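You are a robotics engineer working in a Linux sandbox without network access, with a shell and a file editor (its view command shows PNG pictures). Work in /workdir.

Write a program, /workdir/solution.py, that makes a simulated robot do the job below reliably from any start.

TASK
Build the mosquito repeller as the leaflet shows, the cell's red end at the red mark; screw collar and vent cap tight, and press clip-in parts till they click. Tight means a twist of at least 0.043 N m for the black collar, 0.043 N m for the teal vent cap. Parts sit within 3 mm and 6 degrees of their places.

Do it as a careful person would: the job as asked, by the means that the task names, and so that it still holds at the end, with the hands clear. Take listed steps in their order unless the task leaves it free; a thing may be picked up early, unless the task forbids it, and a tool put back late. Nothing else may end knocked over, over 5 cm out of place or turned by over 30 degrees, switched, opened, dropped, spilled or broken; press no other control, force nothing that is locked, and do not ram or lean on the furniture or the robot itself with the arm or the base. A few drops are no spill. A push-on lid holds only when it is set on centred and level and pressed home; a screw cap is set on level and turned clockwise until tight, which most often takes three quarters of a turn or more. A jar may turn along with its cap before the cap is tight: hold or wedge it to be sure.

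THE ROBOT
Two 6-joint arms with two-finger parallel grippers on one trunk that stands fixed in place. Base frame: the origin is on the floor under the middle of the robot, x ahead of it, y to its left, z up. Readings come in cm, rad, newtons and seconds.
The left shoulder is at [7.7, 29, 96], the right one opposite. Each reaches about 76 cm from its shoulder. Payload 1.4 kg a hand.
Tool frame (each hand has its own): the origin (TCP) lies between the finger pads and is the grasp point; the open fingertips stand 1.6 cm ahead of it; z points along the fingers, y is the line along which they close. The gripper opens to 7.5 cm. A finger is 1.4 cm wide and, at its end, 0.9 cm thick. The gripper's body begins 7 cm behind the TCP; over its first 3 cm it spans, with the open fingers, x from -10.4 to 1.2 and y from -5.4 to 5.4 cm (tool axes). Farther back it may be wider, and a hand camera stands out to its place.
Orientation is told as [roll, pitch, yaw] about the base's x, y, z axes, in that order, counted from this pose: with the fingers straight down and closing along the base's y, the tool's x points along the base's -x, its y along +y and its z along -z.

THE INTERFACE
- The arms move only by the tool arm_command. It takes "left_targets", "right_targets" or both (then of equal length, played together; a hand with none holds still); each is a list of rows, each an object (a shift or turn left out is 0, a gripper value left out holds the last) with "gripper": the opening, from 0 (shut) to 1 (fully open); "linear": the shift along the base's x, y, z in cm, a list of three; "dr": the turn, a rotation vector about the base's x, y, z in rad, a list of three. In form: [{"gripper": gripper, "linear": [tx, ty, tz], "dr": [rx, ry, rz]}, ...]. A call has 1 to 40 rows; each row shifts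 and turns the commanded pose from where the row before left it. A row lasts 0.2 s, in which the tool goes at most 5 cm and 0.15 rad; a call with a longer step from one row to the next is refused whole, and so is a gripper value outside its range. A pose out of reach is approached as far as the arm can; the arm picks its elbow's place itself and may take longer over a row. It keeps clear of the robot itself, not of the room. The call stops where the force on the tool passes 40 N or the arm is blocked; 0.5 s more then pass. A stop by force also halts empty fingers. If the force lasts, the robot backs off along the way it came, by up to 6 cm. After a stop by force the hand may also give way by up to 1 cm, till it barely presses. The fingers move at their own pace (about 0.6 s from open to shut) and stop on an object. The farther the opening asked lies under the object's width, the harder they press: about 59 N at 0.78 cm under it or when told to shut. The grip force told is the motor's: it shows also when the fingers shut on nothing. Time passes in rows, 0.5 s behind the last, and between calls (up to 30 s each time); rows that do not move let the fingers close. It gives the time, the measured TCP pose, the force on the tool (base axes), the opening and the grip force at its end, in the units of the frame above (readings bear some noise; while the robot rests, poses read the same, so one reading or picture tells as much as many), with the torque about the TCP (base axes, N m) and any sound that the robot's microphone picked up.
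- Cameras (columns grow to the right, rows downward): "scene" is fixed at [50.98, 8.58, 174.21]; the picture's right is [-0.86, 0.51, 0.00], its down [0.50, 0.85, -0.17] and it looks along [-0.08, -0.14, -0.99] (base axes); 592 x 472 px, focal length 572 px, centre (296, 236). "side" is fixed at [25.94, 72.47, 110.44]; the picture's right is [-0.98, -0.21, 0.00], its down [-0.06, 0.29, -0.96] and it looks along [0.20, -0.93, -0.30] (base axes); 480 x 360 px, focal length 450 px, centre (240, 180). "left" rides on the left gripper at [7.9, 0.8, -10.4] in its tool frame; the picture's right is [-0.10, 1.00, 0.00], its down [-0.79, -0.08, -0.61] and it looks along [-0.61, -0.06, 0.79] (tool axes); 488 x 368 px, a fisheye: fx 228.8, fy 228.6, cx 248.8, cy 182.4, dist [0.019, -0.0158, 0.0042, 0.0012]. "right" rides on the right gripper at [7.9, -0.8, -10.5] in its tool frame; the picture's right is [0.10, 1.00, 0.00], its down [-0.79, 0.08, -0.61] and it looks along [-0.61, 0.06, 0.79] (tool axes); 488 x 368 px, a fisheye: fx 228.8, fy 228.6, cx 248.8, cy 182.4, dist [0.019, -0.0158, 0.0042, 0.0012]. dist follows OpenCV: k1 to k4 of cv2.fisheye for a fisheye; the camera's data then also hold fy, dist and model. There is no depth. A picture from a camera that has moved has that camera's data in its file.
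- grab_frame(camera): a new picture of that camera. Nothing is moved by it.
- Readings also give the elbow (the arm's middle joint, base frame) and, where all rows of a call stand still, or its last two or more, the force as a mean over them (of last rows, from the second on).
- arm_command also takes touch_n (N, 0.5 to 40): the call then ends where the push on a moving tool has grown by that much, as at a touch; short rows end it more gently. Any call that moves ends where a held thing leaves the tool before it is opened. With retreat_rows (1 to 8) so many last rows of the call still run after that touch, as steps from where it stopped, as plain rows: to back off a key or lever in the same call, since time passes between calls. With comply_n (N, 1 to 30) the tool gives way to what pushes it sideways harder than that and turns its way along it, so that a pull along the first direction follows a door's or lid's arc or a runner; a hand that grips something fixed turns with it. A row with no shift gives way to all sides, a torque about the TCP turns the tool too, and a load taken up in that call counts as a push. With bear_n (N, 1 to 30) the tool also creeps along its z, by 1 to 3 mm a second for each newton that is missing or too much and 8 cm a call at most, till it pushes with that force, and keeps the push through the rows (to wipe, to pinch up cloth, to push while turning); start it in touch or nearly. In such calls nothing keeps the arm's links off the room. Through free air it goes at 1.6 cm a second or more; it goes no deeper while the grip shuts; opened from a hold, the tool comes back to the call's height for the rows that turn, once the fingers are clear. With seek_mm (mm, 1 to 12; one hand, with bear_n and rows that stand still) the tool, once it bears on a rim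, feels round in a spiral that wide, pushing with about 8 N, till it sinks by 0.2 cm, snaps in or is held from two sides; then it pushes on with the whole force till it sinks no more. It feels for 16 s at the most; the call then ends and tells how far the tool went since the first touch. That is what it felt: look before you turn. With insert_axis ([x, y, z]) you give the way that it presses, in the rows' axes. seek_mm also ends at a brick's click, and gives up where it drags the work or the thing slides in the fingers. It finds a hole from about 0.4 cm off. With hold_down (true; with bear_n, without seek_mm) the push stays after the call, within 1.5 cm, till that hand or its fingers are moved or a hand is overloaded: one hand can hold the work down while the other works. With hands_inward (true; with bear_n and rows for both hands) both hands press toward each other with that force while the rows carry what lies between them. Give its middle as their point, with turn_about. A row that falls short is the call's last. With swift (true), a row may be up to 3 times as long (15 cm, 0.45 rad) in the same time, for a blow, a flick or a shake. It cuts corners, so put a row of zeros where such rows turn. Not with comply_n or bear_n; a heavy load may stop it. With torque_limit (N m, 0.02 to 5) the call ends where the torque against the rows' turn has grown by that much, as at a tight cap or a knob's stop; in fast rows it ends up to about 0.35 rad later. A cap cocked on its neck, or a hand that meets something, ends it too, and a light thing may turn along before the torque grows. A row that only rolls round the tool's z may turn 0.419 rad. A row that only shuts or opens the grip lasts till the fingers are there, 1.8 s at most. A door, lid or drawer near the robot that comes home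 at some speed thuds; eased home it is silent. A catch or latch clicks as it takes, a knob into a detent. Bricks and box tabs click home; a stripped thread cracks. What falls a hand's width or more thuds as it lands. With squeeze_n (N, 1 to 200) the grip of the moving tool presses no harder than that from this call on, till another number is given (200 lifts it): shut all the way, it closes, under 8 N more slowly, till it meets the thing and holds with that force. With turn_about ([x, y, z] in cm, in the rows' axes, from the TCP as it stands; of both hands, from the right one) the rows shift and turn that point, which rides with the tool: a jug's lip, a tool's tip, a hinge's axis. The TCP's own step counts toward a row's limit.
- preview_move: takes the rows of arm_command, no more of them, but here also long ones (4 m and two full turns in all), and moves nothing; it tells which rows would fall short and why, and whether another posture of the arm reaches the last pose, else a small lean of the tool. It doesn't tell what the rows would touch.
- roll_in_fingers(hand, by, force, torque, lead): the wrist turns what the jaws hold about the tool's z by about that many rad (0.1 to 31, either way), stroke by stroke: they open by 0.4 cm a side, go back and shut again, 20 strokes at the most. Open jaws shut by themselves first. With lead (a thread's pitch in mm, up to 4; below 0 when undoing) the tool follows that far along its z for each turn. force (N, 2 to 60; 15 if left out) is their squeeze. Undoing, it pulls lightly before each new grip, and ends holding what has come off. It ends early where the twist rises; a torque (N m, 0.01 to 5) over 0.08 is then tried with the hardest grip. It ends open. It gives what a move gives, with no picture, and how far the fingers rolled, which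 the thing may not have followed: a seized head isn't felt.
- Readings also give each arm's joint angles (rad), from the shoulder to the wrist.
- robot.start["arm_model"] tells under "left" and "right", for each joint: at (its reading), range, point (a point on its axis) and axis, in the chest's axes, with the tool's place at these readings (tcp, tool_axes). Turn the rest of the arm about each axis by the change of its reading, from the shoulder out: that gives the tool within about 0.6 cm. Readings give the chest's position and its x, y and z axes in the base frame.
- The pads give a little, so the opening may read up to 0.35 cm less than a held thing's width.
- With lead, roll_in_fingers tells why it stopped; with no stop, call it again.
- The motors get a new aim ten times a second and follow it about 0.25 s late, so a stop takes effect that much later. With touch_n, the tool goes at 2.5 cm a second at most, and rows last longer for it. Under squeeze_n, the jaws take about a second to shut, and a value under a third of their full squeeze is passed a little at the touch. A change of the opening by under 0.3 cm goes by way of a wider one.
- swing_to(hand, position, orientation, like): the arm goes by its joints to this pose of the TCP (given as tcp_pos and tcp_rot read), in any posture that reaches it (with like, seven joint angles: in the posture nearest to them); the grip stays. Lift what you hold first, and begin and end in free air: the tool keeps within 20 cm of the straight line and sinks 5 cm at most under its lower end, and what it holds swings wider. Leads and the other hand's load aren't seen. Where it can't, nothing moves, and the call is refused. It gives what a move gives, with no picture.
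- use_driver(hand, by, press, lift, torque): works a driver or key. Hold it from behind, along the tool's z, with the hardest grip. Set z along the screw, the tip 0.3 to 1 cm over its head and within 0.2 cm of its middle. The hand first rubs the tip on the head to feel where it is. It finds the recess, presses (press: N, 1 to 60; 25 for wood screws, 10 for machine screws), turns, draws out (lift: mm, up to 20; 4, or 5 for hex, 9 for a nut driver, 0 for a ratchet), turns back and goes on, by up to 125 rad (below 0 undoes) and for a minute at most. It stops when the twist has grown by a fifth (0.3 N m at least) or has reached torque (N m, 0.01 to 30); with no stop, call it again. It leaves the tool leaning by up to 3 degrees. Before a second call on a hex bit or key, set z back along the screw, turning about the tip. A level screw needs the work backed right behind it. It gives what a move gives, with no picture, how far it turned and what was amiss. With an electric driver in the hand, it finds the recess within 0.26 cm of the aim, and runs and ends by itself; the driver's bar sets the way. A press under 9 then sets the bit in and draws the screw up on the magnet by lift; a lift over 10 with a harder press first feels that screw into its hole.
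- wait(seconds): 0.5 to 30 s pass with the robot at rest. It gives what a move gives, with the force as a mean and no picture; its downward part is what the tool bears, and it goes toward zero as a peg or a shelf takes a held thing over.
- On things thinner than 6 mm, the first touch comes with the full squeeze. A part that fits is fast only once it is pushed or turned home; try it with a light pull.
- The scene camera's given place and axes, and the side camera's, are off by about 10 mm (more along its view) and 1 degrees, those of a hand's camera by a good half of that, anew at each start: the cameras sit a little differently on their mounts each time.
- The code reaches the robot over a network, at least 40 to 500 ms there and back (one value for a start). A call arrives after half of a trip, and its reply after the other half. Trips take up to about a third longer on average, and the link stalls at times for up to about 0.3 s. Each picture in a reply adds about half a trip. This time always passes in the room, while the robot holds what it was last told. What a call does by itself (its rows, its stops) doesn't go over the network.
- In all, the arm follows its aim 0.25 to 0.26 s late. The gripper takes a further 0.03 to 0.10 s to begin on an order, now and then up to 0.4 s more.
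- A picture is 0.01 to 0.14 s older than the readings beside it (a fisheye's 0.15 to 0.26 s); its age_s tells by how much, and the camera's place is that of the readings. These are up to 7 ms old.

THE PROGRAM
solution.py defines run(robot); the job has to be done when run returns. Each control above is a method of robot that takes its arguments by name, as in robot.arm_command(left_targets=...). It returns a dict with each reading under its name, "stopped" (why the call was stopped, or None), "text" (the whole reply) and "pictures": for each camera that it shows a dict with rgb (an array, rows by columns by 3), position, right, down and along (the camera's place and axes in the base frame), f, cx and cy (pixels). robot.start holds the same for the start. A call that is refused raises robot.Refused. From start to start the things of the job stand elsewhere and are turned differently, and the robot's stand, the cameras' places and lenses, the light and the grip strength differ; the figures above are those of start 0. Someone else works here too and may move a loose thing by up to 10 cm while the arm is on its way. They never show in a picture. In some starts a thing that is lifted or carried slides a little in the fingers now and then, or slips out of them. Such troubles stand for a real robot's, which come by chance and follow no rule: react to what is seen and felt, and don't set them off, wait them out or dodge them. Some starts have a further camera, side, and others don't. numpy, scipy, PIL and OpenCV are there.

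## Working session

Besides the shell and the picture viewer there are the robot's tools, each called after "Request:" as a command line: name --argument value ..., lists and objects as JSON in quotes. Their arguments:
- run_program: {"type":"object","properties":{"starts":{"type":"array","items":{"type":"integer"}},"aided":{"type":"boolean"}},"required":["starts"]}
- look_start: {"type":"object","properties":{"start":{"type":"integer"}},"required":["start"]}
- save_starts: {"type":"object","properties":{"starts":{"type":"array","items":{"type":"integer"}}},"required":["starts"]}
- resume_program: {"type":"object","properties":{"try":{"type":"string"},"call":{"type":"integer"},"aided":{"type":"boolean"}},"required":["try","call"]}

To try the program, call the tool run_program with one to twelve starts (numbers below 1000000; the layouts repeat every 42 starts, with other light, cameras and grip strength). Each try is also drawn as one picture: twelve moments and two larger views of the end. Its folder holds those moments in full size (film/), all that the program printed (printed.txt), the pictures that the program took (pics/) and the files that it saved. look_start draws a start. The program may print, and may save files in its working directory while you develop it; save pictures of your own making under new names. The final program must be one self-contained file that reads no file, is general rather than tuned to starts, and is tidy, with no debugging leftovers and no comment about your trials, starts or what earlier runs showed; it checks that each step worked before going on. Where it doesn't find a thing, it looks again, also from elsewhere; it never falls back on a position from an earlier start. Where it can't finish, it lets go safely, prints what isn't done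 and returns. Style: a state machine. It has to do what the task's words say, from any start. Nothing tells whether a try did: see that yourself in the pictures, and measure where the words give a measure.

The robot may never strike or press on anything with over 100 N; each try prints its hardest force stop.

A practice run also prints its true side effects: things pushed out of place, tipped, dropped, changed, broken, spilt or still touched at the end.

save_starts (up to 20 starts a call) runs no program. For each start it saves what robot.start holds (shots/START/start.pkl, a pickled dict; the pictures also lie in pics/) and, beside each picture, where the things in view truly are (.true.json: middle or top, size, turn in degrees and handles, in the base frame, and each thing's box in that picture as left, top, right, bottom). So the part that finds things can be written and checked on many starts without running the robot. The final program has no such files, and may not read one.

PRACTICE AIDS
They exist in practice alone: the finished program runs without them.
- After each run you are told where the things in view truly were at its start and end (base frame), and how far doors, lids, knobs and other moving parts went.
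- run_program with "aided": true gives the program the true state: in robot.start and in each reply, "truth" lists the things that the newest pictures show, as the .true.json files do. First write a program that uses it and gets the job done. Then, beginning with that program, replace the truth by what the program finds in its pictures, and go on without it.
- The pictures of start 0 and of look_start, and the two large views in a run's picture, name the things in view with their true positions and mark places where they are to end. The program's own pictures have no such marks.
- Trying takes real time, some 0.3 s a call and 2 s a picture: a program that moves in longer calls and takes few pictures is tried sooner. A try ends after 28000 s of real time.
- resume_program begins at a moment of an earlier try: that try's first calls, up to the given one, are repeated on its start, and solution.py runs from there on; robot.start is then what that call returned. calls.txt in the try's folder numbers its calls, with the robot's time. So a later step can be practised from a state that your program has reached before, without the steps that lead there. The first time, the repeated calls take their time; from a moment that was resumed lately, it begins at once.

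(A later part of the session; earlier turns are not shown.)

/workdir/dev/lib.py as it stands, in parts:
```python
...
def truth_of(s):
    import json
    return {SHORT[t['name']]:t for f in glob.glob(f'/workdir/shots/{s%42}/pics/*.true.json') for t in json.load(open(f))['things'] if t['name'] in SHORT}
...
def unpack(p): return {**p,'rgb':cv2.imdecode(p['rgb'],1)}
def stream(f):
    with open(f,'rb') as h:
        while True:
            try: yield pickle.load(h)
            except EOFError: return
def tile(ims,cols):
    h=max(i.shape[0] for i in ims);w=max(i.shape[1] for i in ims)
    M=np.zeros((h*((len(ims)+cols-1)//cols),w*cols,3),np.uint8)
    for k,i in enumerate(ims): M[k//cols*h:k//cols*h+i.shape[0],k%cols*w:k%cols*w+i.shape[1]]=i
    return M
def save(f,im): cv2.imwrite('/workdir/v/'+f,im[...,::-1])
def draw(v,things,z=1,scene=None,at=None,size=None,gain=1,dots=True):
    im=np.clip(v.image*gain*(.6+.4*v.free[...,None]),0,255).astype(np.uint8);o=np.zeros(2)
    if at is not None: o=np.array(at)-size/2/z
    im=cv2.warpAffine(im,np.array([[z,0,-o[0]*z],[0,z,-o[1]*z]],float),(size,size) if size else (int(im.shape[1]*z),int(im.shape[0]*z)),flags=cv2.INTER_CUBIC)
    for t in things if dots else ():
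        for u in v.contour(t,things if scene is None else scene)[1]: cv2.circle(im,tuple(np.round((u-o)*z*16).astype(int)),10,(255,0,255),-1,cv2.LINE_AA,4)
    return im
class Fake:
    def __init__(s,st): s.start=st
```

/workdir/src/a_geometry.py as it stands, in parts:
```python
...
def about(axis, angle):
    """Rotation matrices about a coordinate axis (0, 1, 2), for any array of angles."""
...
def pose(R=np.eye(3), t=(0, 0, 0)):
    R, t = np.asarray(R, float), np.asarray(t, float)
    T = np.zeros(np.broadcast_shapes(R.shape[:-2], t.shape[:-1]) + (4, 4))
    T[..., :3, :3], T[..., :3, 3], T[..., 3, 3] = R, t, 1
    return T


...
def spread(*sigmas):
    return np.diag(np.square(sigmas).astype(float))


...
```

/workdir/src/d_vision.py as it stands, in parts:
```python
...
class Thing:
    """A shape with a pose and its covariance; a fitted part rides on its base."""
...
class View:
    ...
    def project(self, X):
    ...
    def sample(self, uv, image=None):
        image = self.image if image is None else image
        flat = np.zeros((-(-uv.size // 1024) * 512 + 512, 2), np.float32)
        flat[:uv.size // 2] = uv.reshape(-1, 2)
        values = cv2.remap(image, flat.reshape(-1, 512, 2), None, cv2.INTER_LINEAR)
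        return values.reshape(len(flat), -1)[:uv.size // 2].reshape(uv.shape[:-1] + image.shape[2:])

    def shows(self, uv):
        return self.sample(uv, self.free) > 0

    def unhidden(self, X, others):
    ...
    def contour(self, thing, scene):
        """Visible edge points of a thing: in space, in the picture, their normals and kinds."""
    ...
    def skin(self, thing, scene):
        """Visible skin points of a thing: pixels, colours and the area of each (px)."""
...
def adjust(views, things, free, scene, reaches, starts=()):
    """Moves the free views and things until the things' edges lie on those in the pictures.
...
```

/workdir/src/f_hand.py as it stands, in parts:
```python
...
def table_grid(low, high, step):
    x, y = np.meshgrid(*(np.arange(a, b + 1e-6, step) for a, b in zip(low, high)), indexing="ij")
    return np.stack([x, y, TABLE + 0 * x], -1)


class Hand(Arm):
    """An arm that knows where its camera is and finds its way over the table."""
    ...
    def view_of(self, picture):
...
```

Request:
run_program --starts '[2,9,15,24,25,32,19,23,35,6]'

```text
start 2: the program ran to its end; ended at 161 s after 83 calls; force stops 0; side effects: none; picture: runs/010_start2/film.png
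truly, at the start (base frame, cm): weighted heater foot middle [41.9, 23.6, 76.6], turned -66.0 degrees; green heater cell middle [44.8, -18.5, 77.1], turned -90.0 degrees; amber refill middle [46.0, -5.7, 79.1], turned -90.0 degrees; beige wick middle [46.0, -12.0, 79.4], turned -90.0 degrees; teal cell cover middle [33.3, -18.5, 76.8], turned -90.0 degrees; white wick holder middle [26.1, 0.1, 75.8], turned 94.0 degrees; black collar middle [32.8, -25.1, 76.1], turned 96.0 degrees; white heater shell middle [46.8, 1.4, 80.1], turned -124.0 degrees; brown heating ring middle [30.4, 23.9, 76.1], turned -168.0 degrees; teal vent cap middle [35.0, 8.5, 77.1], turned 0.0 degrees; orange button cap middle [30.1, 18.6, 75.8], turned 86.0 degrees; green lamp lens middle [38.2, -28.5, 75.8], turned 55.0 degrees; grey parts pad middle [38.8, -7.5, 75.7], turned -90.0 degrees; mosquito repeller leaflet middle [61.5, 2.0, 88.3], turned -90.0 degrees
truly, at the end (base frame, cm): weighted heater foot middle [41.9, 23.6, 76.6], turned -66.0 degrees; green heater cell middle [44.8, -18.5, 77.1], turned -90.0 degrees; amber refill middle [46.0, -5.7, 79.1], turned -90.0 degrees; beige wick middle [46.0, -12.0, 79.4], turned -90.0 degrees; teal cell cover middle [33.3, -18.5, 76.8], turned -90.0 degrees; white wick holder middle [26.1, 0.1, 75.8], turned 94.0 degrees; black collar middle [32.8, -25.1, 76.1], turned 96.0 degrees; white heater shell middle [46.8, 1.4, 80.1], turned -124.0 degrees; brown heating ring middle [30.4, 23.9, 76.1], turned -168.0 degrees; teal vent cap middle [35.0, 8.5, 77.1], turned 0.0 degrees; orange button cap middle [30.1, 18.6, 75.8], turned 86.0 degrees; green lamp lens middle [38.2, -28.5, 75.8], turned 55.0 degrees; grey parts pad middle [38.8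, -7.5, 75.7], turned -90.0 degrees

start 9: the program ran to its end; ended at 110 s after 65 calls; force stops 0; side effects: none; picture: runs/010_start9/film.png
truly, at the start (base frame, cm): weighted heater foot middle [37.1, 27.6, 76.6], turned 157.0 degrees; green heater cell middle [49.8, -13.5, 77.1], turned -90.0 degrees; amber refill middle [49.7, 26.9, 77.7], turned -17.0 degrees; beige wick middle [51.0, -7.0, 79.4], turned -90.0 degrees; teal cell cover middle [38.3, -13.5, 76.8], turned -90.0 degrees; white wick holder middle [52.5, 18.7, 75.7], turned 158.0 degrees; black collar middle [36.1, -20.7, 76.1], turned 172.0 degrees; white heater shell middle [49.6, 3.7, 80.1], turned -156.0 degrees; brown heating ring middle [35.0, 13.4, 76.3], turned -149.0 degrees; teal vent cap middle [42.9, 13.3, 77.1], turned -30.0 degrees; orange button cap middle [49.1, 15.3, 75.8], turned -21.0 degrees; green lamp lens middle [39.2, -24.7, 75.8], turned 120.0 degrees; grey parts pad middle [43.8, -2.5, 75.7], turned -90.0 degrees; mosquito repeller leaflet middle [66.5, 7.0, 88.3], turned -90.0 degrees
truly, at the end (base frame, cm): weighted heater foot middle [37.1, 27.6, 76.6], turned 157.0 degrees; green heater cell middle [49.8, -13.5, 77.1], turned -90.0 degrees; amber refill middle [49.7, 26.9, 77.7], turned -17.0 degrees; beige wick middle [51.0, -7.0, 79.4], turned -90.0 degrees; teal cell cover middle [38.3, -13.5, 76.8], turned -90.0 degrees; white wick holder middle [52.5, 18.7, 75.7], turned 158.0 degrees; black collar middle [36.1, -20.7, 76.1], turned 172.0 degrees; white heater shell middle [49.6, 3.7, 80.1], turned -156.0 degrees; brown heating ring middle [35.0, 13.4, 76.3], turned -149.0 degrees; teal vent cap middle [42.9, 13.3,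 77.1], turned -30.0 degrees; orange button cap middle [49.1, 15.3, 75.8], turned -21.0 degrees; green lamp lens middle [39.2, -24.7, 75.8], turned 120.0 degrees

start 15: the program ran to its end; ended at 120 s after 66 calls; force stops 0; side effects: none; picture: runs/010_start15/film.png
truly, at the start (base frame, cm): weighted heater foot middle [48.6, 23.9, 76.6], turned 2.0 degrees; green heater cell middle [54.8, -18.5, 77.1], turned -90.0 degrees; amber refill middle [46.6, 12.3, 76.5], turned -155.0 degrees; beige wick middle [56.0, -12.0, 79.4], turned -90.0 degrees; teal cell cover middle [43.3, -18.5, 76.8], turned -90.0 degrees; white wick holder middle [41.3, 2.3, 76.5], turned -90.0 degrees; black collar middle [41.4, -27.4, 76.1], turned 126.0 degrees; white heater shell middle [57.1, -4.1, 80.1], turned 66.0 degrees; brown heating ring middle [48.8, -5.7, 77.1], turned -90.0 degrees; teal vent cap middle [38.5, -5.8, 77.6], turned 141.0 degrees; orange button cap middle [42.0, 9.4, 75.9], turned 3.0 degrees; green lamp lens middle [41.5, -25.0, 75.8], turned -149.0 degrees; grey parts pad middle [48.8, -7.5, 75.7], turned -90.0 degrees; mosquito repeller leaflet middle [71.5, 2.0, 88.3], turned -90.0 degrees
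truly, at the end (base frame, cm): weighted heater foot middle [48.6, 23.9, 76.6], turned 2.0 degrees; green heater cell middle [54.8, -18.5, 77.1], turned -90.0 degrees; amber refill middle [46.6, 12.3, 76.5], turned -155.0 degrees; beige wick middle [56.0, -12.0, 79.4], turned -90.0 degrees; teal cell cover middle [43.3, -18.5, 76.8], turned -90.0 degrees; white wick holder middle [41.3, 2.3, 76.5], turned -90.0 degrees; black collar middle [41.4, -27.4, 76.1], turned 126.0 degrees; white heater shell middle [57.1, -4.1, 80.1], turned 66.0 degrees; brown heating ring middle [48.8, -5.7, 77.1], turned -90.0 degrees; teal vent cap middle [38.5, -5.8, 77.6], turned 141.0 degrees; orange button cap middle [42.0, 9.4, 75.9], turned 3.0 degrees; green lamp lens middle [41.5, -25.0, 75.8], turned -149.0 degrees

start 24: the program ran to its end; ended at 167 s after 83 calls; force stops 0; side effects: none; picture: runs/010_start24/film.png
truly, at the start (base frame, cm): weighted heater foot middle [44.0, 20.0, 76.6], turned -90.0 degrees; green heater cell middle [49.8, -18.5, 77.1], turned -90.0 degrees; amber refill middle [53.3, 17.3, 77.7], turned 179.0 degrees; beige wick middle [51.0, -12.0, 79.4], turned -90.0 degrees; teal cell cover middle [33.0, -25.9, 75.9], turned -88.0 degrees; white wick holder middle [33.2, 8.1, 75.7], turned -64.0 degrees; black collar middle [38.8, -26.9, 76.1], turned 82.0 degrees; white heater shell middle [33.7, 17.0, 78.7], turned -148.0 degrees; brown heating ring middle [43.8, -5.7, 77.1], turned -90.0 degrees; teal vent cap middle [44.1, 8.4, 77.1], turned -118.0 degrees; orange button cap middle [36.3, -5.7, 76.6], turned -90.0 degrees; green lamp lens middle [49.3, -27.2, 75.8], turned 161.0 degrees; grey parts pad middle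 [43.8, -7.5, 75.7], turned -90.0 degrees; mosquito repeller leaflet middle [66.5, 2.0, 88.3], turned -90.0 degrees
truly, at the end (base frame, cm): weighted heater foot middle [44.0, 20.0, 76.6], turned -90.0 degrees; green heater cell middle [49.8, -18.5, 77.1], turned -90.0 degrees; amber refill middle [53.3, 17.3, 77.7], turned 179.0 degrees; beige wick middle [51.0, -12.0, 79.4], turned -90.0 degrees; teal cell cover middle [33.0, -25.9, 75.9], turned -88.0 degrees; white wick holder middle [33.2, 8.1, 75.7], turned -64.0 degrees; black collar middle [38.8, -26.9, 76.1], turned 82.0 degrees; white heater shell middle [33.7, 17.0, 78.7], turned -148.0 degrees; brown heating ring middle [43.8, -5.7, 77.1], turned -90.0 degrees; teal vent cap middle [44.1, 8.4, 77.1], turned -118.0 degrees; orange button cap middle [36.3, -5.7, 76.6], turned -90.0 degrees; green lamp lens middle [49.3, -27.2, 75.8], turned 161.0 degrees

start 25: the program ran to its end; ended at 124 s after 59 calls; force stops 0; side effects: none; picture: runs/010_start25/film.png
truly, at the start (base frame, cm): weighted heater foot middle [51.9, 21.4, 76.6], turned -98.0 degrees; green heater cell middle [54.8, -18.5, 77.1], turned -90.0 degrees; amber refill middle [41.7, -0.3, 79.1], turned -91.0 degrees; beige wick middle [56.0, -12.0, 79.4], turned -90.0 degrees; teal cell cover middle [43.8, -30.6, 75.9], turned 69.0 degrees; white wick holder middle [37.9, 17.4, 75.7], turned 77.0 degrees; black collar middle [51.5, -10.3, 77.5], turned 158.0 degrees; white heater shell middle [59.4, 12.1, 78.7], turned 180.0 degrees; brown heating ring middle [46.9, 8.7, 76.1], turned -63.0 degrees; teal vent cap middle [52.3, -0.5, 77.6], turned 161.0 degrees; orange button cap middle [41.6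, 17.6, 75.8], turned -105.0 degrees; green lamp lens middle [37.1, -16.9, 76.5], turned -134.0 degrees; grey parts pad middle [48.8, -7.5, 75.7], turned -90.0 degrees; mosquito repeller leaflet middle [71.5, 2.0, 88.3], turned -90.0 degrees
truly, at the end (base frame, cm): weighted heater foot middle [51.9, 21.4, 76.6], turned -98.0 degrees; green heater cell middle [54.8, -18.5, 77.1], turned -90.0 degrees; amber refill middle [41.7, -0.3, 79.1], turned -91.0 degrees; beige wick middle [56.0, -12.0, 79.4], turned -90.0 degrees; teal cell cover middle [43.8, -30.6, 75.9], turned 69.0 degrees; white wick holder middle [37.9, 17.4, 75.7], turned 77.0 degrees; black collar middle [51.5, -10.3, 77.5], turned 158.0 degrees; white heater shell middle [59.4, 12.1, 78.7], turned 180.0 degrees; brown heating ring middle [46.9, 8.7, 76.1], turned -63.0 degrees; teal vent cap middle [52.3, -0.5, 77.6], turned 161.0 degrees; orange button cap middle [41.6, 17.6, 75.8], turned -105.0 degrees; green lamp lens middle [37.1, -16.9, 76.5], turned -134.0 degrees

start 32: the program ran to its end; ended at 162 s after 89 calls; force stops 0; side effects: none; picture: runs/010_start32/film.png
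truly, at the start (base frame, cm): weighted heater foot middle [46.5, 6.4, 76.6], turned 70.0 degrees; green heater cell middle [54.8, -33.5, 77.1], turned -90.0 degrees; amber refill middle [58.7, -5.1, 77.7], turned -95.0 degrees; beige wick middle [56.0, -27.0, 79.4], turned -90.0 degrees; teal cell cover middle [41.8, -45.2, 75.9], turned 37.0 degrees; white wick holder middle [53.7, -5.5, 75.7], turned 35.0 degrees; black collar middle [34.4, -25.7, 76.3], turned -77.0 degrees; white heater shell middle [55.7, -18.9, 80.1], turned 113.0 degrees; brown heating ring middle [48.8, -20.7, 77.1], turned -90.0 degrees; teal vent cap middle [36.7, -19.3, 77.3], turned 132.0 degrees; orange button cap middle [44.4, -3.6, 75.8], turned 128.0 degrees; green lamp lens middle [35.7, -34.9, 75.6], turned 89.0 degrees; grey parts pad middle [48.8, -22.5, 75.7], turned -90.0 degrees; mosquito repeller leaflet middle [71.5, -13.0, 88.3], turned -90.0 degrees
truly, at the end (base frame, cm): weighted heater foot middle [46.5, 6.4, 76.6], turned 70.0 degrees; green heater cell middle [54.8, -33.5, 77.1], turned -90.0 degrees; amber refill middle [58.7, -5.1, 77.7], turned -95.0 degrees; beige wick middle [56.0, -27.0, 79.4], turned -90.0 degrees; teal cell cover middle [41.8, -45.2, 75.9], turned 37.0 degrees; white wick holder middle [53.7, -5.5, 75.7], turned 35.0 degrees; black collar middle [34.4, -25.7, 76.3], turned -77.0 degrees; white heater shell middle [55.7, -18.9, 80.1], turned 113.0 degrees; brown heating ring middle [48.8, -20.7, 77.1], turned -90.0 degrees; teal vent cap middle [36.7, -19.3, 77.3], turned 132.0 degrees; orange button cap middle [44.4, -3.6, 75.8], turned 128.0 degrees; green lamp lens middle [35.7, -34.9, 75.6], turned 89.0 degrees; grey parts pad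 middle [48.8, -22.5, 75.7], turned -90.0 degrees

start 19: the program ran to its end; ended at 111 s after 52 calls; force stops 0; side effects: none; picture: runs/010_start19/film.png
truly, at the start (base frame, cm): weighted heater foot middle [33.3, 14.6, 76.6], turned -133.0 degrees; green heater cell middle [39.8, -23.5, 77.1], turned -90.0 degrees; amber refill middle [39.1, -11.0, 79.1], turned 135.0 degrees; beige wick middle [41.0, -17.0, 79.4], turned -90.0 degrees; teal cell cover middle [26.7, -32.2, 75.9], turned -96.0 degrees; white wick holder middle [26.3, -2.7, 76.5], turned -90.0 degrees; black collar middle [33.9, -26.5, 77.5], turned -93.0 degrees; white heater shell middle [41.0, -2.7, 80.1], turned -90.0 degrees; brown heating ring middle [20.4, -9.8, 76.4], turned -93.0 degrees; teal vent cap middle [32.2, -8.6, 77.6], turned 92.0 degrees; orange button cap middle [26.3, -10.7, 76.6], turned -90.0 degrees; green lamp lens middle [36.2, -35.1, 75.8], turned 160.0 degrees; grey parts pad middle [33.8, -12.5, 75.7], turned -90.0 degrees; mosquito repeller leaflet middle [56.5, -3.0, 88.3], turned -90.0 degrees
truly, at the end (base frame, cm): weighted heater foot middle [33.3, 14.6, 76.6], turned -133.0 degrees; green heater cell middle [39.8, -23.5, 77.1], turned -90.0 degrees; amber refill middle [39.1, -11.0, 79.1], turned 135.0 degrees; beige wick middle [41.0, -17.0, 79.4], turned -90.0 degrees; teal cell cover middle [26.7, -32.2, 75.9], turned -96.0 degrees; white wick holder middle [26.3, -2.7, 76.5], turned -90.0 degrees; black collar middle [33.9, -26.5, 77.5], turned -93.0 degrees; white heater shell middle [41.0, -2.7, 80.1], turned -90.0 degrees; brown heating ring middle [20.4, -9.8, 76.4], turned -93.0 degrees; teal vent cap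 middle [32.2, -8.6, 77.6], turned 92.0 degrees; orange button cap middle [26.3, -10.7, 76.6], turned -90.0 degrees; green lamp lens middle [36.2, -35.1, 75.8], turned 160.0 degrees; grey parts pad middle [33.8, -12.5, 75.7], turned -90.0 degrees

start 23: the program ran to its end; ended at 104 s after 51 calls; force stops 0; side effects: none; picture: runs/010_start23/film.png
truly, at the start (base frame, cm): weighted heater foot middle [44.0, 10.0, 76.6], turned -90.0 degrees; green heater cell middle [49.8, -28.5, 77.1], turned -90.0 degrees; amber refill middle [51.0, -15.7, 79.1], turned -90.0 degrees; beige wick middle [51.0, -22.0, 79.4], turned -90.0 degrees; teal cell cover middle [51.6, -41.2, 75.9], turned 80.0 degrees; white wick holder middle [43.7, -0.6, 75.7], turned -119.0 degrees; black collar middle [41.9, -34.5, 76.1], turned -70.0 degrees; white heater shell middle [51.6, -1.6, 79.8], turned 35.0 degrees; brown heating ring middle [53.2, 10.2, 76.1], turned 134.0 degrees; teal vent cap middle [34.0, 1.4, 76.2], turned 103.0 degrees; orange button cap middle [35.6, 13.3, 75.8], turned 129.0 degrees; green lamp lens middle [32.1, -35.7, 75.8], turned -64.0 degrees; grey parts pad middle [43.8, -17.5, 75.7], turned -90.0 degrees; mosquito repeller leaflet middle [66.5, -8.0, 88.3], turned -90.0 degrees
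truly, at the end (base frame, cm): weighted heater foot middle [44.0, 10.0, 76.6], turned -90.0 degrees; green heater cell middle [49.8, -28.5, 77.1], turned -90.0 degrees; amber refill middle [51.0, -15.7, 79.1], turned -90.0 degrees; beige wick middle [51.0, -22.0, 79.4], turned -90.0 degrees; teal cell cover middle [51.6, -41.2, 75.9], turned 80.0 degrees; white wick holder middle [43.7, -0.6, 75.7], turned -119.0 degrees; black collar middle [41.9, -34.5, 76.1], turned -70.0 degrees; white heater shell middle [51.6, -1.6, 79.8], turned 35.0 degrees; brown heating ring middle [53.2, 10.2, 76.1], turned 134.0 degrees; teal vent cap middle [34.0, 1.4, 76.2], turned 103.0 degrees; orange button cap middle [35.6, 13.3, 75.8], turned 129.0 degrees; green lamp lens middle [32.1, -35.7, 75.8], turned -64.0 degrees; grey parts pad middle [43.8, -17.5, 75.7], turned -90.0 degrees

start 35: the program crashed; ended at 62 s after 31 calls; force stops 0; side effects: none; picture: runs/010_start35/film.png
truly, at the start (base frame, cm): weighted heater foot middle [41.5, 8.8, 76.6], turned -65.0 degrees; green heater cell middle [49.8, -28.5, 77.1], turned -90.0 degrees; amber refill middle [50.2, -14.5, 79.1], turned -104.0 degrees; beige wick middle [51.0, -22.0, 79.4], turned -90.0 degrees; teal cell cover middle [38.3, -28.5, 76.8], turned -90.0 degrees; white wick holder middle [36.3, -7.7, 76.5], turned -90.0 degrees; black collar middle [47.2, -33.6, 76.7], turned -85.0 degrees; white heater shell middle [51.0, -7.7, 80.1], turned -90.0 degrees; brown heating ring middle [43.8, -15.7, 77.1], turned -90.0 degrees; teal vent cap middle [43.3, -7.7, 77.6], turned -90.0 degrees; orange button cap middle [36.3, -15.7, 76.6], turned -90.0 degrees; green lamp lens middle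 [37.0, -38.6, 75.8], turned -67.0 degrees; grey parts pad middle [43.8, -17.5, 75.7], turned -90.0 degrees; mosquito repeller leaflet middle [66.5, -8.0, 88.3], turned -90.0 degrees
truly, at the end (base frame, cm): weighted heater foot middle [41.5, 8.8, 76.6], turned -65.0 degrees; green heater cell middle [49.8, -28.5, 77.1], turned -90.0 degrees; amber refill middle [50.2, -14.5, 79.1], turned -104.0 degrees; beige wick middle [51.0, -22.0, 79.4], turned -90.0 degrees; teal cell cover middle [38.3, -28.5, 76.8], turned -90.0 degrees; white wick holder middle [36.3, -7.7, 76.5], turned -90.0 degrees; black collar middle [47.2, -33.6, 76.7], turned -85.0 degrees; white heater shell middle [51.0, -7.7, 80.1], turned -90.0 degrees; brown heating ring middle [43.8, -15.7, 77.1], turned -90.0 degrees; teal vent cap middle [43.3, -7.7, 77.6], turned -90.0 degrees; orange button cap middle [36.3, -15.7, 76.6], turned -90.0 degrees; green lamp lens middle [37.0, -38.6, 75.8], turned -67.0 degrees; grey parts pad middle [43.8, -17.5, 75.7], turned -90.0 degrees; mosquito repeller leaflet middle [66.5, -8.0, 88.3], turned -90.0 degrees; white tube of body lotion middle [84.0, -9.5, 76.0], turned -91.0 degrees
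Traceback (most recent call last):
  File "solution.py", line 33, in run
    h.park(wide)
    ~~~~~~^^^^^^
  File "/workdir/dev/_joined.py", line 886, in park
  File "/workdir/dev/_joined.py", line 858, in travel
lib.Trouble: no way for the right hand

start 6: the program ran to its end; ended at 158 s after 83 calls; force stops 0; side effects: none; picture: runs/010_start6/film.png
truly, at the start (base frame, cm): weighted heater foot middle [42.1, 10.3, 76.6], turned -89.0 degrees; green heater cell middle [44.8, -28.5, 77.1], turned -90.0 degrees; amber refill middle [40.6, -15.5, 79.1], turned -20.0 degrees; beige wick middle [46.0, -22.0, 79.4], turned -90.0 degrees; teal cell cover middle [32.3, -38.2, 75.9], turned 80.0 degrees; white wick holder middle [41.3, -1.8, 75.7], turned -166.0 degrees; black collar middle [46.7, -34.4, 76.1], turned 7.0 degrees; white heater shell middle [30.0, -7.4, 80.1], turned 34.0 degrees; brown heating ring middle [30.7, 8.5, 76.1], turned -9.0 degrees; teal vent cap middle [47.6, -2.0, 77.2], turned 168.0 degrees; orange button cap middle [29.7, 0.9, 75.8], turned 150.0 degrees; green lamp lens middle [41.4, -38.4, 75.8], turned -65.0 degrees; grey parts pad middle [38.8, -17.5, 75.7], turned -90.0 degrees; mosquito repeller leaflet middle [61.5, -8.0, 88.3], turned -90.0 degrees
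truly, at the end (base frame, cm): weighted heater foot middle [42.1, 10.3, 76.6], turned -89.0 degrees; green heater cell middle [44.8, -28.5, 77.1], turned -90.0 degrees; amber refill middle [40.6, -15.5, 79.1], turned -20.0 degrees; beige wick middle [46.0, -22.0, 79.4], turned -90.0 degrees; teal cell cover middle [32.3, -38.2, 75.9], turned 80.0 degrees; white wick holder middle [41.3, -1.8, 75.7], turned -166.0 degrees; black collar middle [46.7, -34.4, 76.1], turned 7.0 degrees; white heater shell middle [30.0, -7.4, 80.1], turned 34.0 degrees; brown heating ring middle [30.7, 8.5, 76.1], turned -9.0 degrees; teal vent cap middle [47.6, -2.0, 77.2], turned 168.0 degrees; orange button cap middle [29.7, 0.9, 75.8], turned 150.0 degrees; green lamp lens middle [41.4, -38.4, 75.8], turned -65.0 degrees; grey parts pad middle [38.8, -17.5, 75.7], turned -90.0 degrees
```

```bash
cd /workdir/dev; export OMP_NUM_THREADS=1 OPENBLAS_NUM_THREADS=1; cat > data.py <<'E'
from lib import *
RUNS=sorted(glob.glob('/workdir/runs/009_*')+glob.glob('/workdir/runs/010_*'))
def load(run):
    R=list(stream(run+'/views.pkl'));head=R[0];s=int(run.split('start')[-1]);V=[]
    H={}
    for n in('left','right'):
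        h=Hand.__new__(Hand);Arm.__init__(h,Fake(head['start']),n);h.mount=head['mount'][n];h.white=np.ones(3);H[n]=h
    for r in R[1:]:
        h=H[r['hand']];h.width=r['width'];v=h.view_of(unpack(r['pic']));v.T,v.cov,v.tag,v.hand,v.ok=r['T'],r['cov'],r['tag'],r['hand'],r['ok'];V.append(v)
    tr=truth_of(s);T={'pad':Thing('pad',head['pad'])}
    for k,t in tr.items():
        c=np.array(t['centre'])+head['off'];t['c']=c
        if k=='cell': T[k]=Thing(k,pose(about(1,np.pi/2),c-[3.25,0,0]))
        elif k!='pad' and t['tilt']==0: T[k]=Thing(k,pose(about(2,np.radians(t['yaw'])),[c[0],c[1],t['foot_top_z'][0]]))
    return s,head,V,T,tr
E
cat > col.py <<'E'
from data import *
rows=[]
for run in RUNS:
    s,head,V,T,tr=load(run);things=list(T.values())
    for t in things: t.cov=spread(.1,.1,.05,.01,.01,.02)
    for v in V: v.cov=v.cov+spread(*[.03]*3,*[.001]*3)
    m=adjust(V,things,V+things[1:],things,(4,3,2,2))
    W=[]
    for v in V:
        uv,c,a=v.skin(T['pad'],things);w=np.median(v.sample(uv),0) if len(uv)>30 else np.full(3,np.nan);W.append(w)
        G=table_grid(T['pad'].T[:2,3]-[13,32],T['pad'].T[:2,3]+[11,40],1.5).reshape(-1,3);uv=v.project(G);k=v.shows(uv)&v.unhidden(G,things)&(norm(G-v.eye,axis=1)<45)
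        wood=v.sample(uv[k]);v.wood=np.median(wood,0)
        rows+=[np.c_[wood,np.tile([*w,*v.wood,WOOD,-1,s],(len(wood),1))]]
        for j,t in enumerate(things):
            if norm(t.middle-v.eye)>36: continue
            uv,c,a=v.skin(t,things)
            if len(uv)==0: continue
            e=v.contour(t,things)[1]
            if len(e): k=norm(uv[:,None]-e,axis=2).min(1)>1.3;uv,c=uv[k],c[k]
            if len(uv): rows+=[np.c_[v.sample(uv),np.tile([*w,*v.wood],(len(uv),1)),c,np.tile([list(SHAPES).index(t.name),s],(len(uv),1))]]
    W=np.array(W)
    print(s,'fail',sum(not v.ok for v in V),{k:round(float(a[0]/max(a[1],1)),2) for k,a in m.items()})
    for hn in('left','right'):
        k=[v.hand==hn for v in V]
        if any(k): print('   ',hn,'pad',np.nanmedian(W[k],0).round(),np.nanstd(np.log(W[k]/W[k][:,1:2]),0),np.nanstd(np.log(W[k][:,1])).round(2),'wood',np.median([v.wood for v in V if v.hand==hn],0).round(),np.std([np.log(v.wood/v.wood[1]) for v in V if v.hand==hn],0))
np.save('col.npy',np.vstack(rows))
E
time python3 col.py
```

```text
3 fail 0 {'pad': 0.79, 'foot': 0.56, 'cell': 0.62, 'refill': 0.67, 'wick': 0.62, 'cover': 0.79, 'holder': 0.7, 'collar': 0.65, 'shell': 0.6, 'ring': 0.8, 'cap': 0.77, 'button': 0.77}
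    left pad [70. 77. 83.] [0.01 0.   0.01] 0.05 wood [100.  82.  44.] [0.02 0.   0.06]
    right pad [65. 70. 75.] [0.01 0.   0.01] 0.09 wood [120.  98.  48.] [0.01 0.   0.07]
5 fail 0 {'pad': 0.78, 'foot': 0.74, 'cell': 0.74, 'wick': 0.68, 'holder': 0.78, 'shell': 0.61, 'ring': 0.87, 'cap': 0.86, 'button': 0.7, 'lens': 0.76}
    left pad [82. 86. 89.] [0. 0. 0.] 0.05 wood [95. 80. 42.] [0.07 0.   0.12]
    right pad [82. 80. 78.] [0.   0.   0.01] 0.08 wood [129.  97.  50.] [0.03 0.   0.09]
15 fail 6 {'pad': 0.43, 'foot': 0.36, 'cell': 0.27, 'wick': 0.37, 'cover': 0.27, 'holder': 0.48, 'collar': 0.16, 'shell': 0.35, 'ring': 0.31, 'cap': 0.44}
    left pad [81. 89. 98.] [0.   0.   0.01] 0.04 wood [109.  91.  48.] [0.02 0.   0.05]
    right pad [73. 84. 93.] [0.02 0.   0.02] 0.05 wood [119. 101.  61.] [0.02 0.   0.09]
19 fail 2 {'pad': 0.5, 'foot': 0.49, 'cell': 0.38, 'refill': 0.36, 'wick': 0.33, 'cover': 0.33, 'holder': 0.42, 'collar': 0.34, 'shell': 0.36, 'cap': 0.4, 'button': 0.48, 'lens': 0.41}
    left pad [79. 84. 90.] [0. 0. 0.] 0.03 wood [106.  86.  48.] [0.03 0.   0.03]
    right pad [59. 62. 65.] [0.02 0.   0.02] 0.14 wood [104.  83.  47.] [0.01 0.   0.07]
2 fail 0 {'pad': 0.74, 'foot': 0.78, 'cell': 0.7, 'refill': 0.74, 'wick': 0.72, 'cover': 0.86, 'collar': 0.78, 'shell': 0.69, 'ring': 0.74, 'button': 0.69, 'lens': 0.79}
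    left pad [71. 85. 95.] [0.06 0.   0.01] 0.13 wood [105.  93.  50.] [0.06 0.   0.09]
    right pad [72. 79. 88.] [0.01 0.   0.  ] 0.13 wood [111.  94.  59.] [0.01 0.   0.12]
23 fail 0 {'pad': 0.77, 'foot': 0.75, 'cell': 0.7, 'refill': 0.66, 'wick': 0.6, 'cover': 0.74, 'holder': 0.7, 'collar': 0.68, 'ring': 0.59, 'cap': 0.86, 'button': 0.71, 'lens': 0.55}
    left pad [67. 75. 86.] [0. 0. 0.] 0.03 wood [75. 66. 42.] [0.03 0.   0.1 ]
    right pad [59. 66. 75.] [0.01 0.   0.  ] 0.06 wood [110.  94.  55.] [0.01 0.   0.06]
24 fail 0 {'pad': 0.64, 'foot': 0.65, 'cell': 0.45, 'refill': 0.5, 'wick': 0.52, 'holder': 0.62, 'collar': 0.48, 'shell': 0.66, 'ring': 0.63, 'button': 0.67, 'lens': 0.44}
    left pad [67. 76. 83.] [0. 0. 0.] 0.05 wood [82. 72. 39.] [0.07 0.   0.1 ]
    right pad [76. 85. 93.] [0.01 0.   0.04] 0.11 wood [112.  95.  56.] [0.02 0.   0.05]
25 fail 0 {'pad': 0.84, 'foot': 0.77, 'cell': 0.73, 'refill': 0.77, 'wick': 0.64, 'cover': 0.8, 'holder': 0.74, 'collar': 0.72, 'ring': 0.83, 'cap': 0.85, 'button': 0.65}
    left pad [65. 69. 72.] [0. 0. 0.] 0.03 wood [91. 76. 41.] [0.04 0.   0.1 ]
    right pad [64. 69. 76.] [0.01 0.   0.01] 0.07 wood [125.  99.  51.] [0.02 0.   0.05]
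32 fail 3 {'pad': 0.52, 'foot': 0.49, 'cell': 0.54, 'refill': 0.5, 'wick': 0.48, 'cover': 0.41, 'holder': 0.47, 'shell': 0.42, 'ring': 0.54}
    left pad [ 95. 105. 106.] [0. 0. 0.] 0.05 wood [121. 101.  50.] [0.05 0.   0.11]
    right pad [78. 83. 87.] [0.04 0.   0.03] 0.16 wood [130. 105.  55.] [0.04 0.   0.08]
35 fail 0 {'pad': 0.7, 'foot': 0.63, 'cell': 0.43, 'refill': 0.48, 'wick': 0.32, 'cover': 0.37, 'holder': 0.7, 'shell': 0.6, 'ring': 0.57, 'cap': 0.73, 'button': 0.75, 'lens': 0.3}
    right pad [62. 70. 78.] [0.01 0.   0.  ] 0.1 wood [126. 105.  56.] [0.01 0.   0.04]
6 fail 2 {'pad': 0.58, 'foot': 0.36, 'cell': 0.39, 'refill': 0.35, 'wick': 0.44, 'cover': 0.42, 'holder': 0.31, 'collar': 0.32, 'shell': 0.4, 'ring': 0.36, 'button': 0.33, 'lens': 0.39}
    left pad [85. 93. 98.] [0.09 0.   0.01] 0.05 wood [120.  97.  50.] [0.05 0.   0.11]
    right pad [63. 69. 75.] [0.03 0.   0.06] 0.2 wood [111.  95.  48.] [0.02 0.   0.05]
9 fail 0 {'pad': 0.64, 'foot': 0.43, 'cell': 0.49, 'refill': 0.28, 'wick': 0.38, 'cover': 0.65, 'holder': 0.35, 'collar': 0.47, 'shell': 0.37, 'lens': 0.43}
    left pad [88. 94. 94.] [0. 0. 0.] 0.05 wood [110.  88.  44.] [0.03 0.   0.07]
    right pad [69. 74. 77.] [0.01 0.   0.02] 0.11 wood [108.  87.  42.] [0.02 0.   0.07]
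real	0m48.384s
user	0m45.566s
sys	0m0.343s
```

```bash
cd /workdir/dev; export OMP_NUM_THREADS=1 OPENBLAS_NUM_THREADS=1; head -12 ../runs/010_start15/log.txt; grep False ../runs/010_start{19,32,6}/log.txt | cut -c1-70; cat > t7.py <<'E'
from data import *
ims=[]
for run,i in(('15',0),('15',5),('19',1),('6',0),('9',-3),('32',1)):
    s,head,V,T,tr=load('/workdir/runs/010_start'+run);v=V[i];print(s,v.tag,v.ok)
    ims.append(draw(v,list(T.values()),2,gain=1.3)[:420,120:860])
save('c.png',tile(ims,2))
E
python3 t7.py
```

```text
right survey 0.0 True [-13.08  -4.82   2.22  -2.39   0.08   1.39] [26.05 27.01 13.49  2.01  3.13  2.44] miss [ 0.02  0.04 -0.13]
right survey 0.0 False [0. 0. 0. 0. 0. 0.] [2.9  2.9  2.16 0.4  0.58 0.42] miss [-0.08 -0.25  0.16]
right survey 0.1 True [ 1.34 -0.67 -0.43 -0.41 -0.21  0.06] [2.6  2.72 2.99 0.51 0.61 0.49] miss [ 0.1  -0.11  0.13]
right survey 0.0 False [0. 0. 0. 0. 0. 0.] [2.46 2.13 1.96 0.35 0.51 0.39] miss [-0.03  0.24 -0.2 ]
right cell 1.2 True [ 4.96 -0.66 -0.9  -0.13  0.52  0.85] [2.16 2.82 2.67 0.37 0.55 0.43] miss [ 0.1  -0.15 -0.35]
right cell 0.2 True [ 3.69 -1.34 -3.11  0.26 -0.1   0.62] [1.39 1.36 1.77 0.25 0.44 0.31] miss [-0.01  0.18  0.24]
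right wick 1.1 True [ 1.5  -0.3  -2.03 -0.06  0.13 -0.32] [1.63 1.66 1.82 0.42 0.48 0.38] miss [-0.22 -0.01 -0.12]
right wick 0.6 True [-0.3  -1.56 -2.11 -0.23  0.16 -0.25] [1.55 1.8  1.77 0.3  0.5  0.37] miss [-0.28  0.45  0.35]
right collar 0.0 False [0. 0. 0. 0. 0. 0.] [2.9  1.7  1.85 0.3  0.51 0.39] miss [-0.07  0.06  0.1 ]
right collar 0.0 False [0. 0. 0. 0. 0. 0.] [2.77 1.67 1.95 0.29 0.51 0.38] miss [-0.02 -0.07  0.01]
right lens 0.0 False [0. 0. 0. 0. 0. 0.] [2.77 1.67 1.78 0.3  0.5  0.39] miss [-0.14  0.11  0.16]
right lens 0.0 False [0. 0. 0. 0. 0. 0.] [2.64 1.7  1.92 0.3  0.5  0.38] miss [-0.02 -0.16 -0.  ]
../runs/010_start19/log.txt:right ring 0.0 False [0. 0. 0. 0. 0. 0.] [
../runs/010_start19/log.txt:right ring 0.0 False [0. 0. 0. 0. 0. 0.] [
../runs/010_start32/log.txt:right holder 0.6 False [0. 0. 0. 0. 0. 0.]
../runs/010_start32/log.txt:left survey 0.3 False [0. 0. 0. 0. 0. 0.] 
../runs/010_start32/log.txt:left survey 0.7 False [0. 0. 0. 0. 0. 0.] 
../runs/010_start6/log.txt:right cap 0.2 False [0. 0. 0. 0. 0. 0.] [1.
../runs/010_start6/log.txt:left button 0.0 False [0. 0. 0. 0. 0. 0.] [
15 survey True
15 cell True
19 survey True
6 survey True
9 cap True
32 survey True
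```

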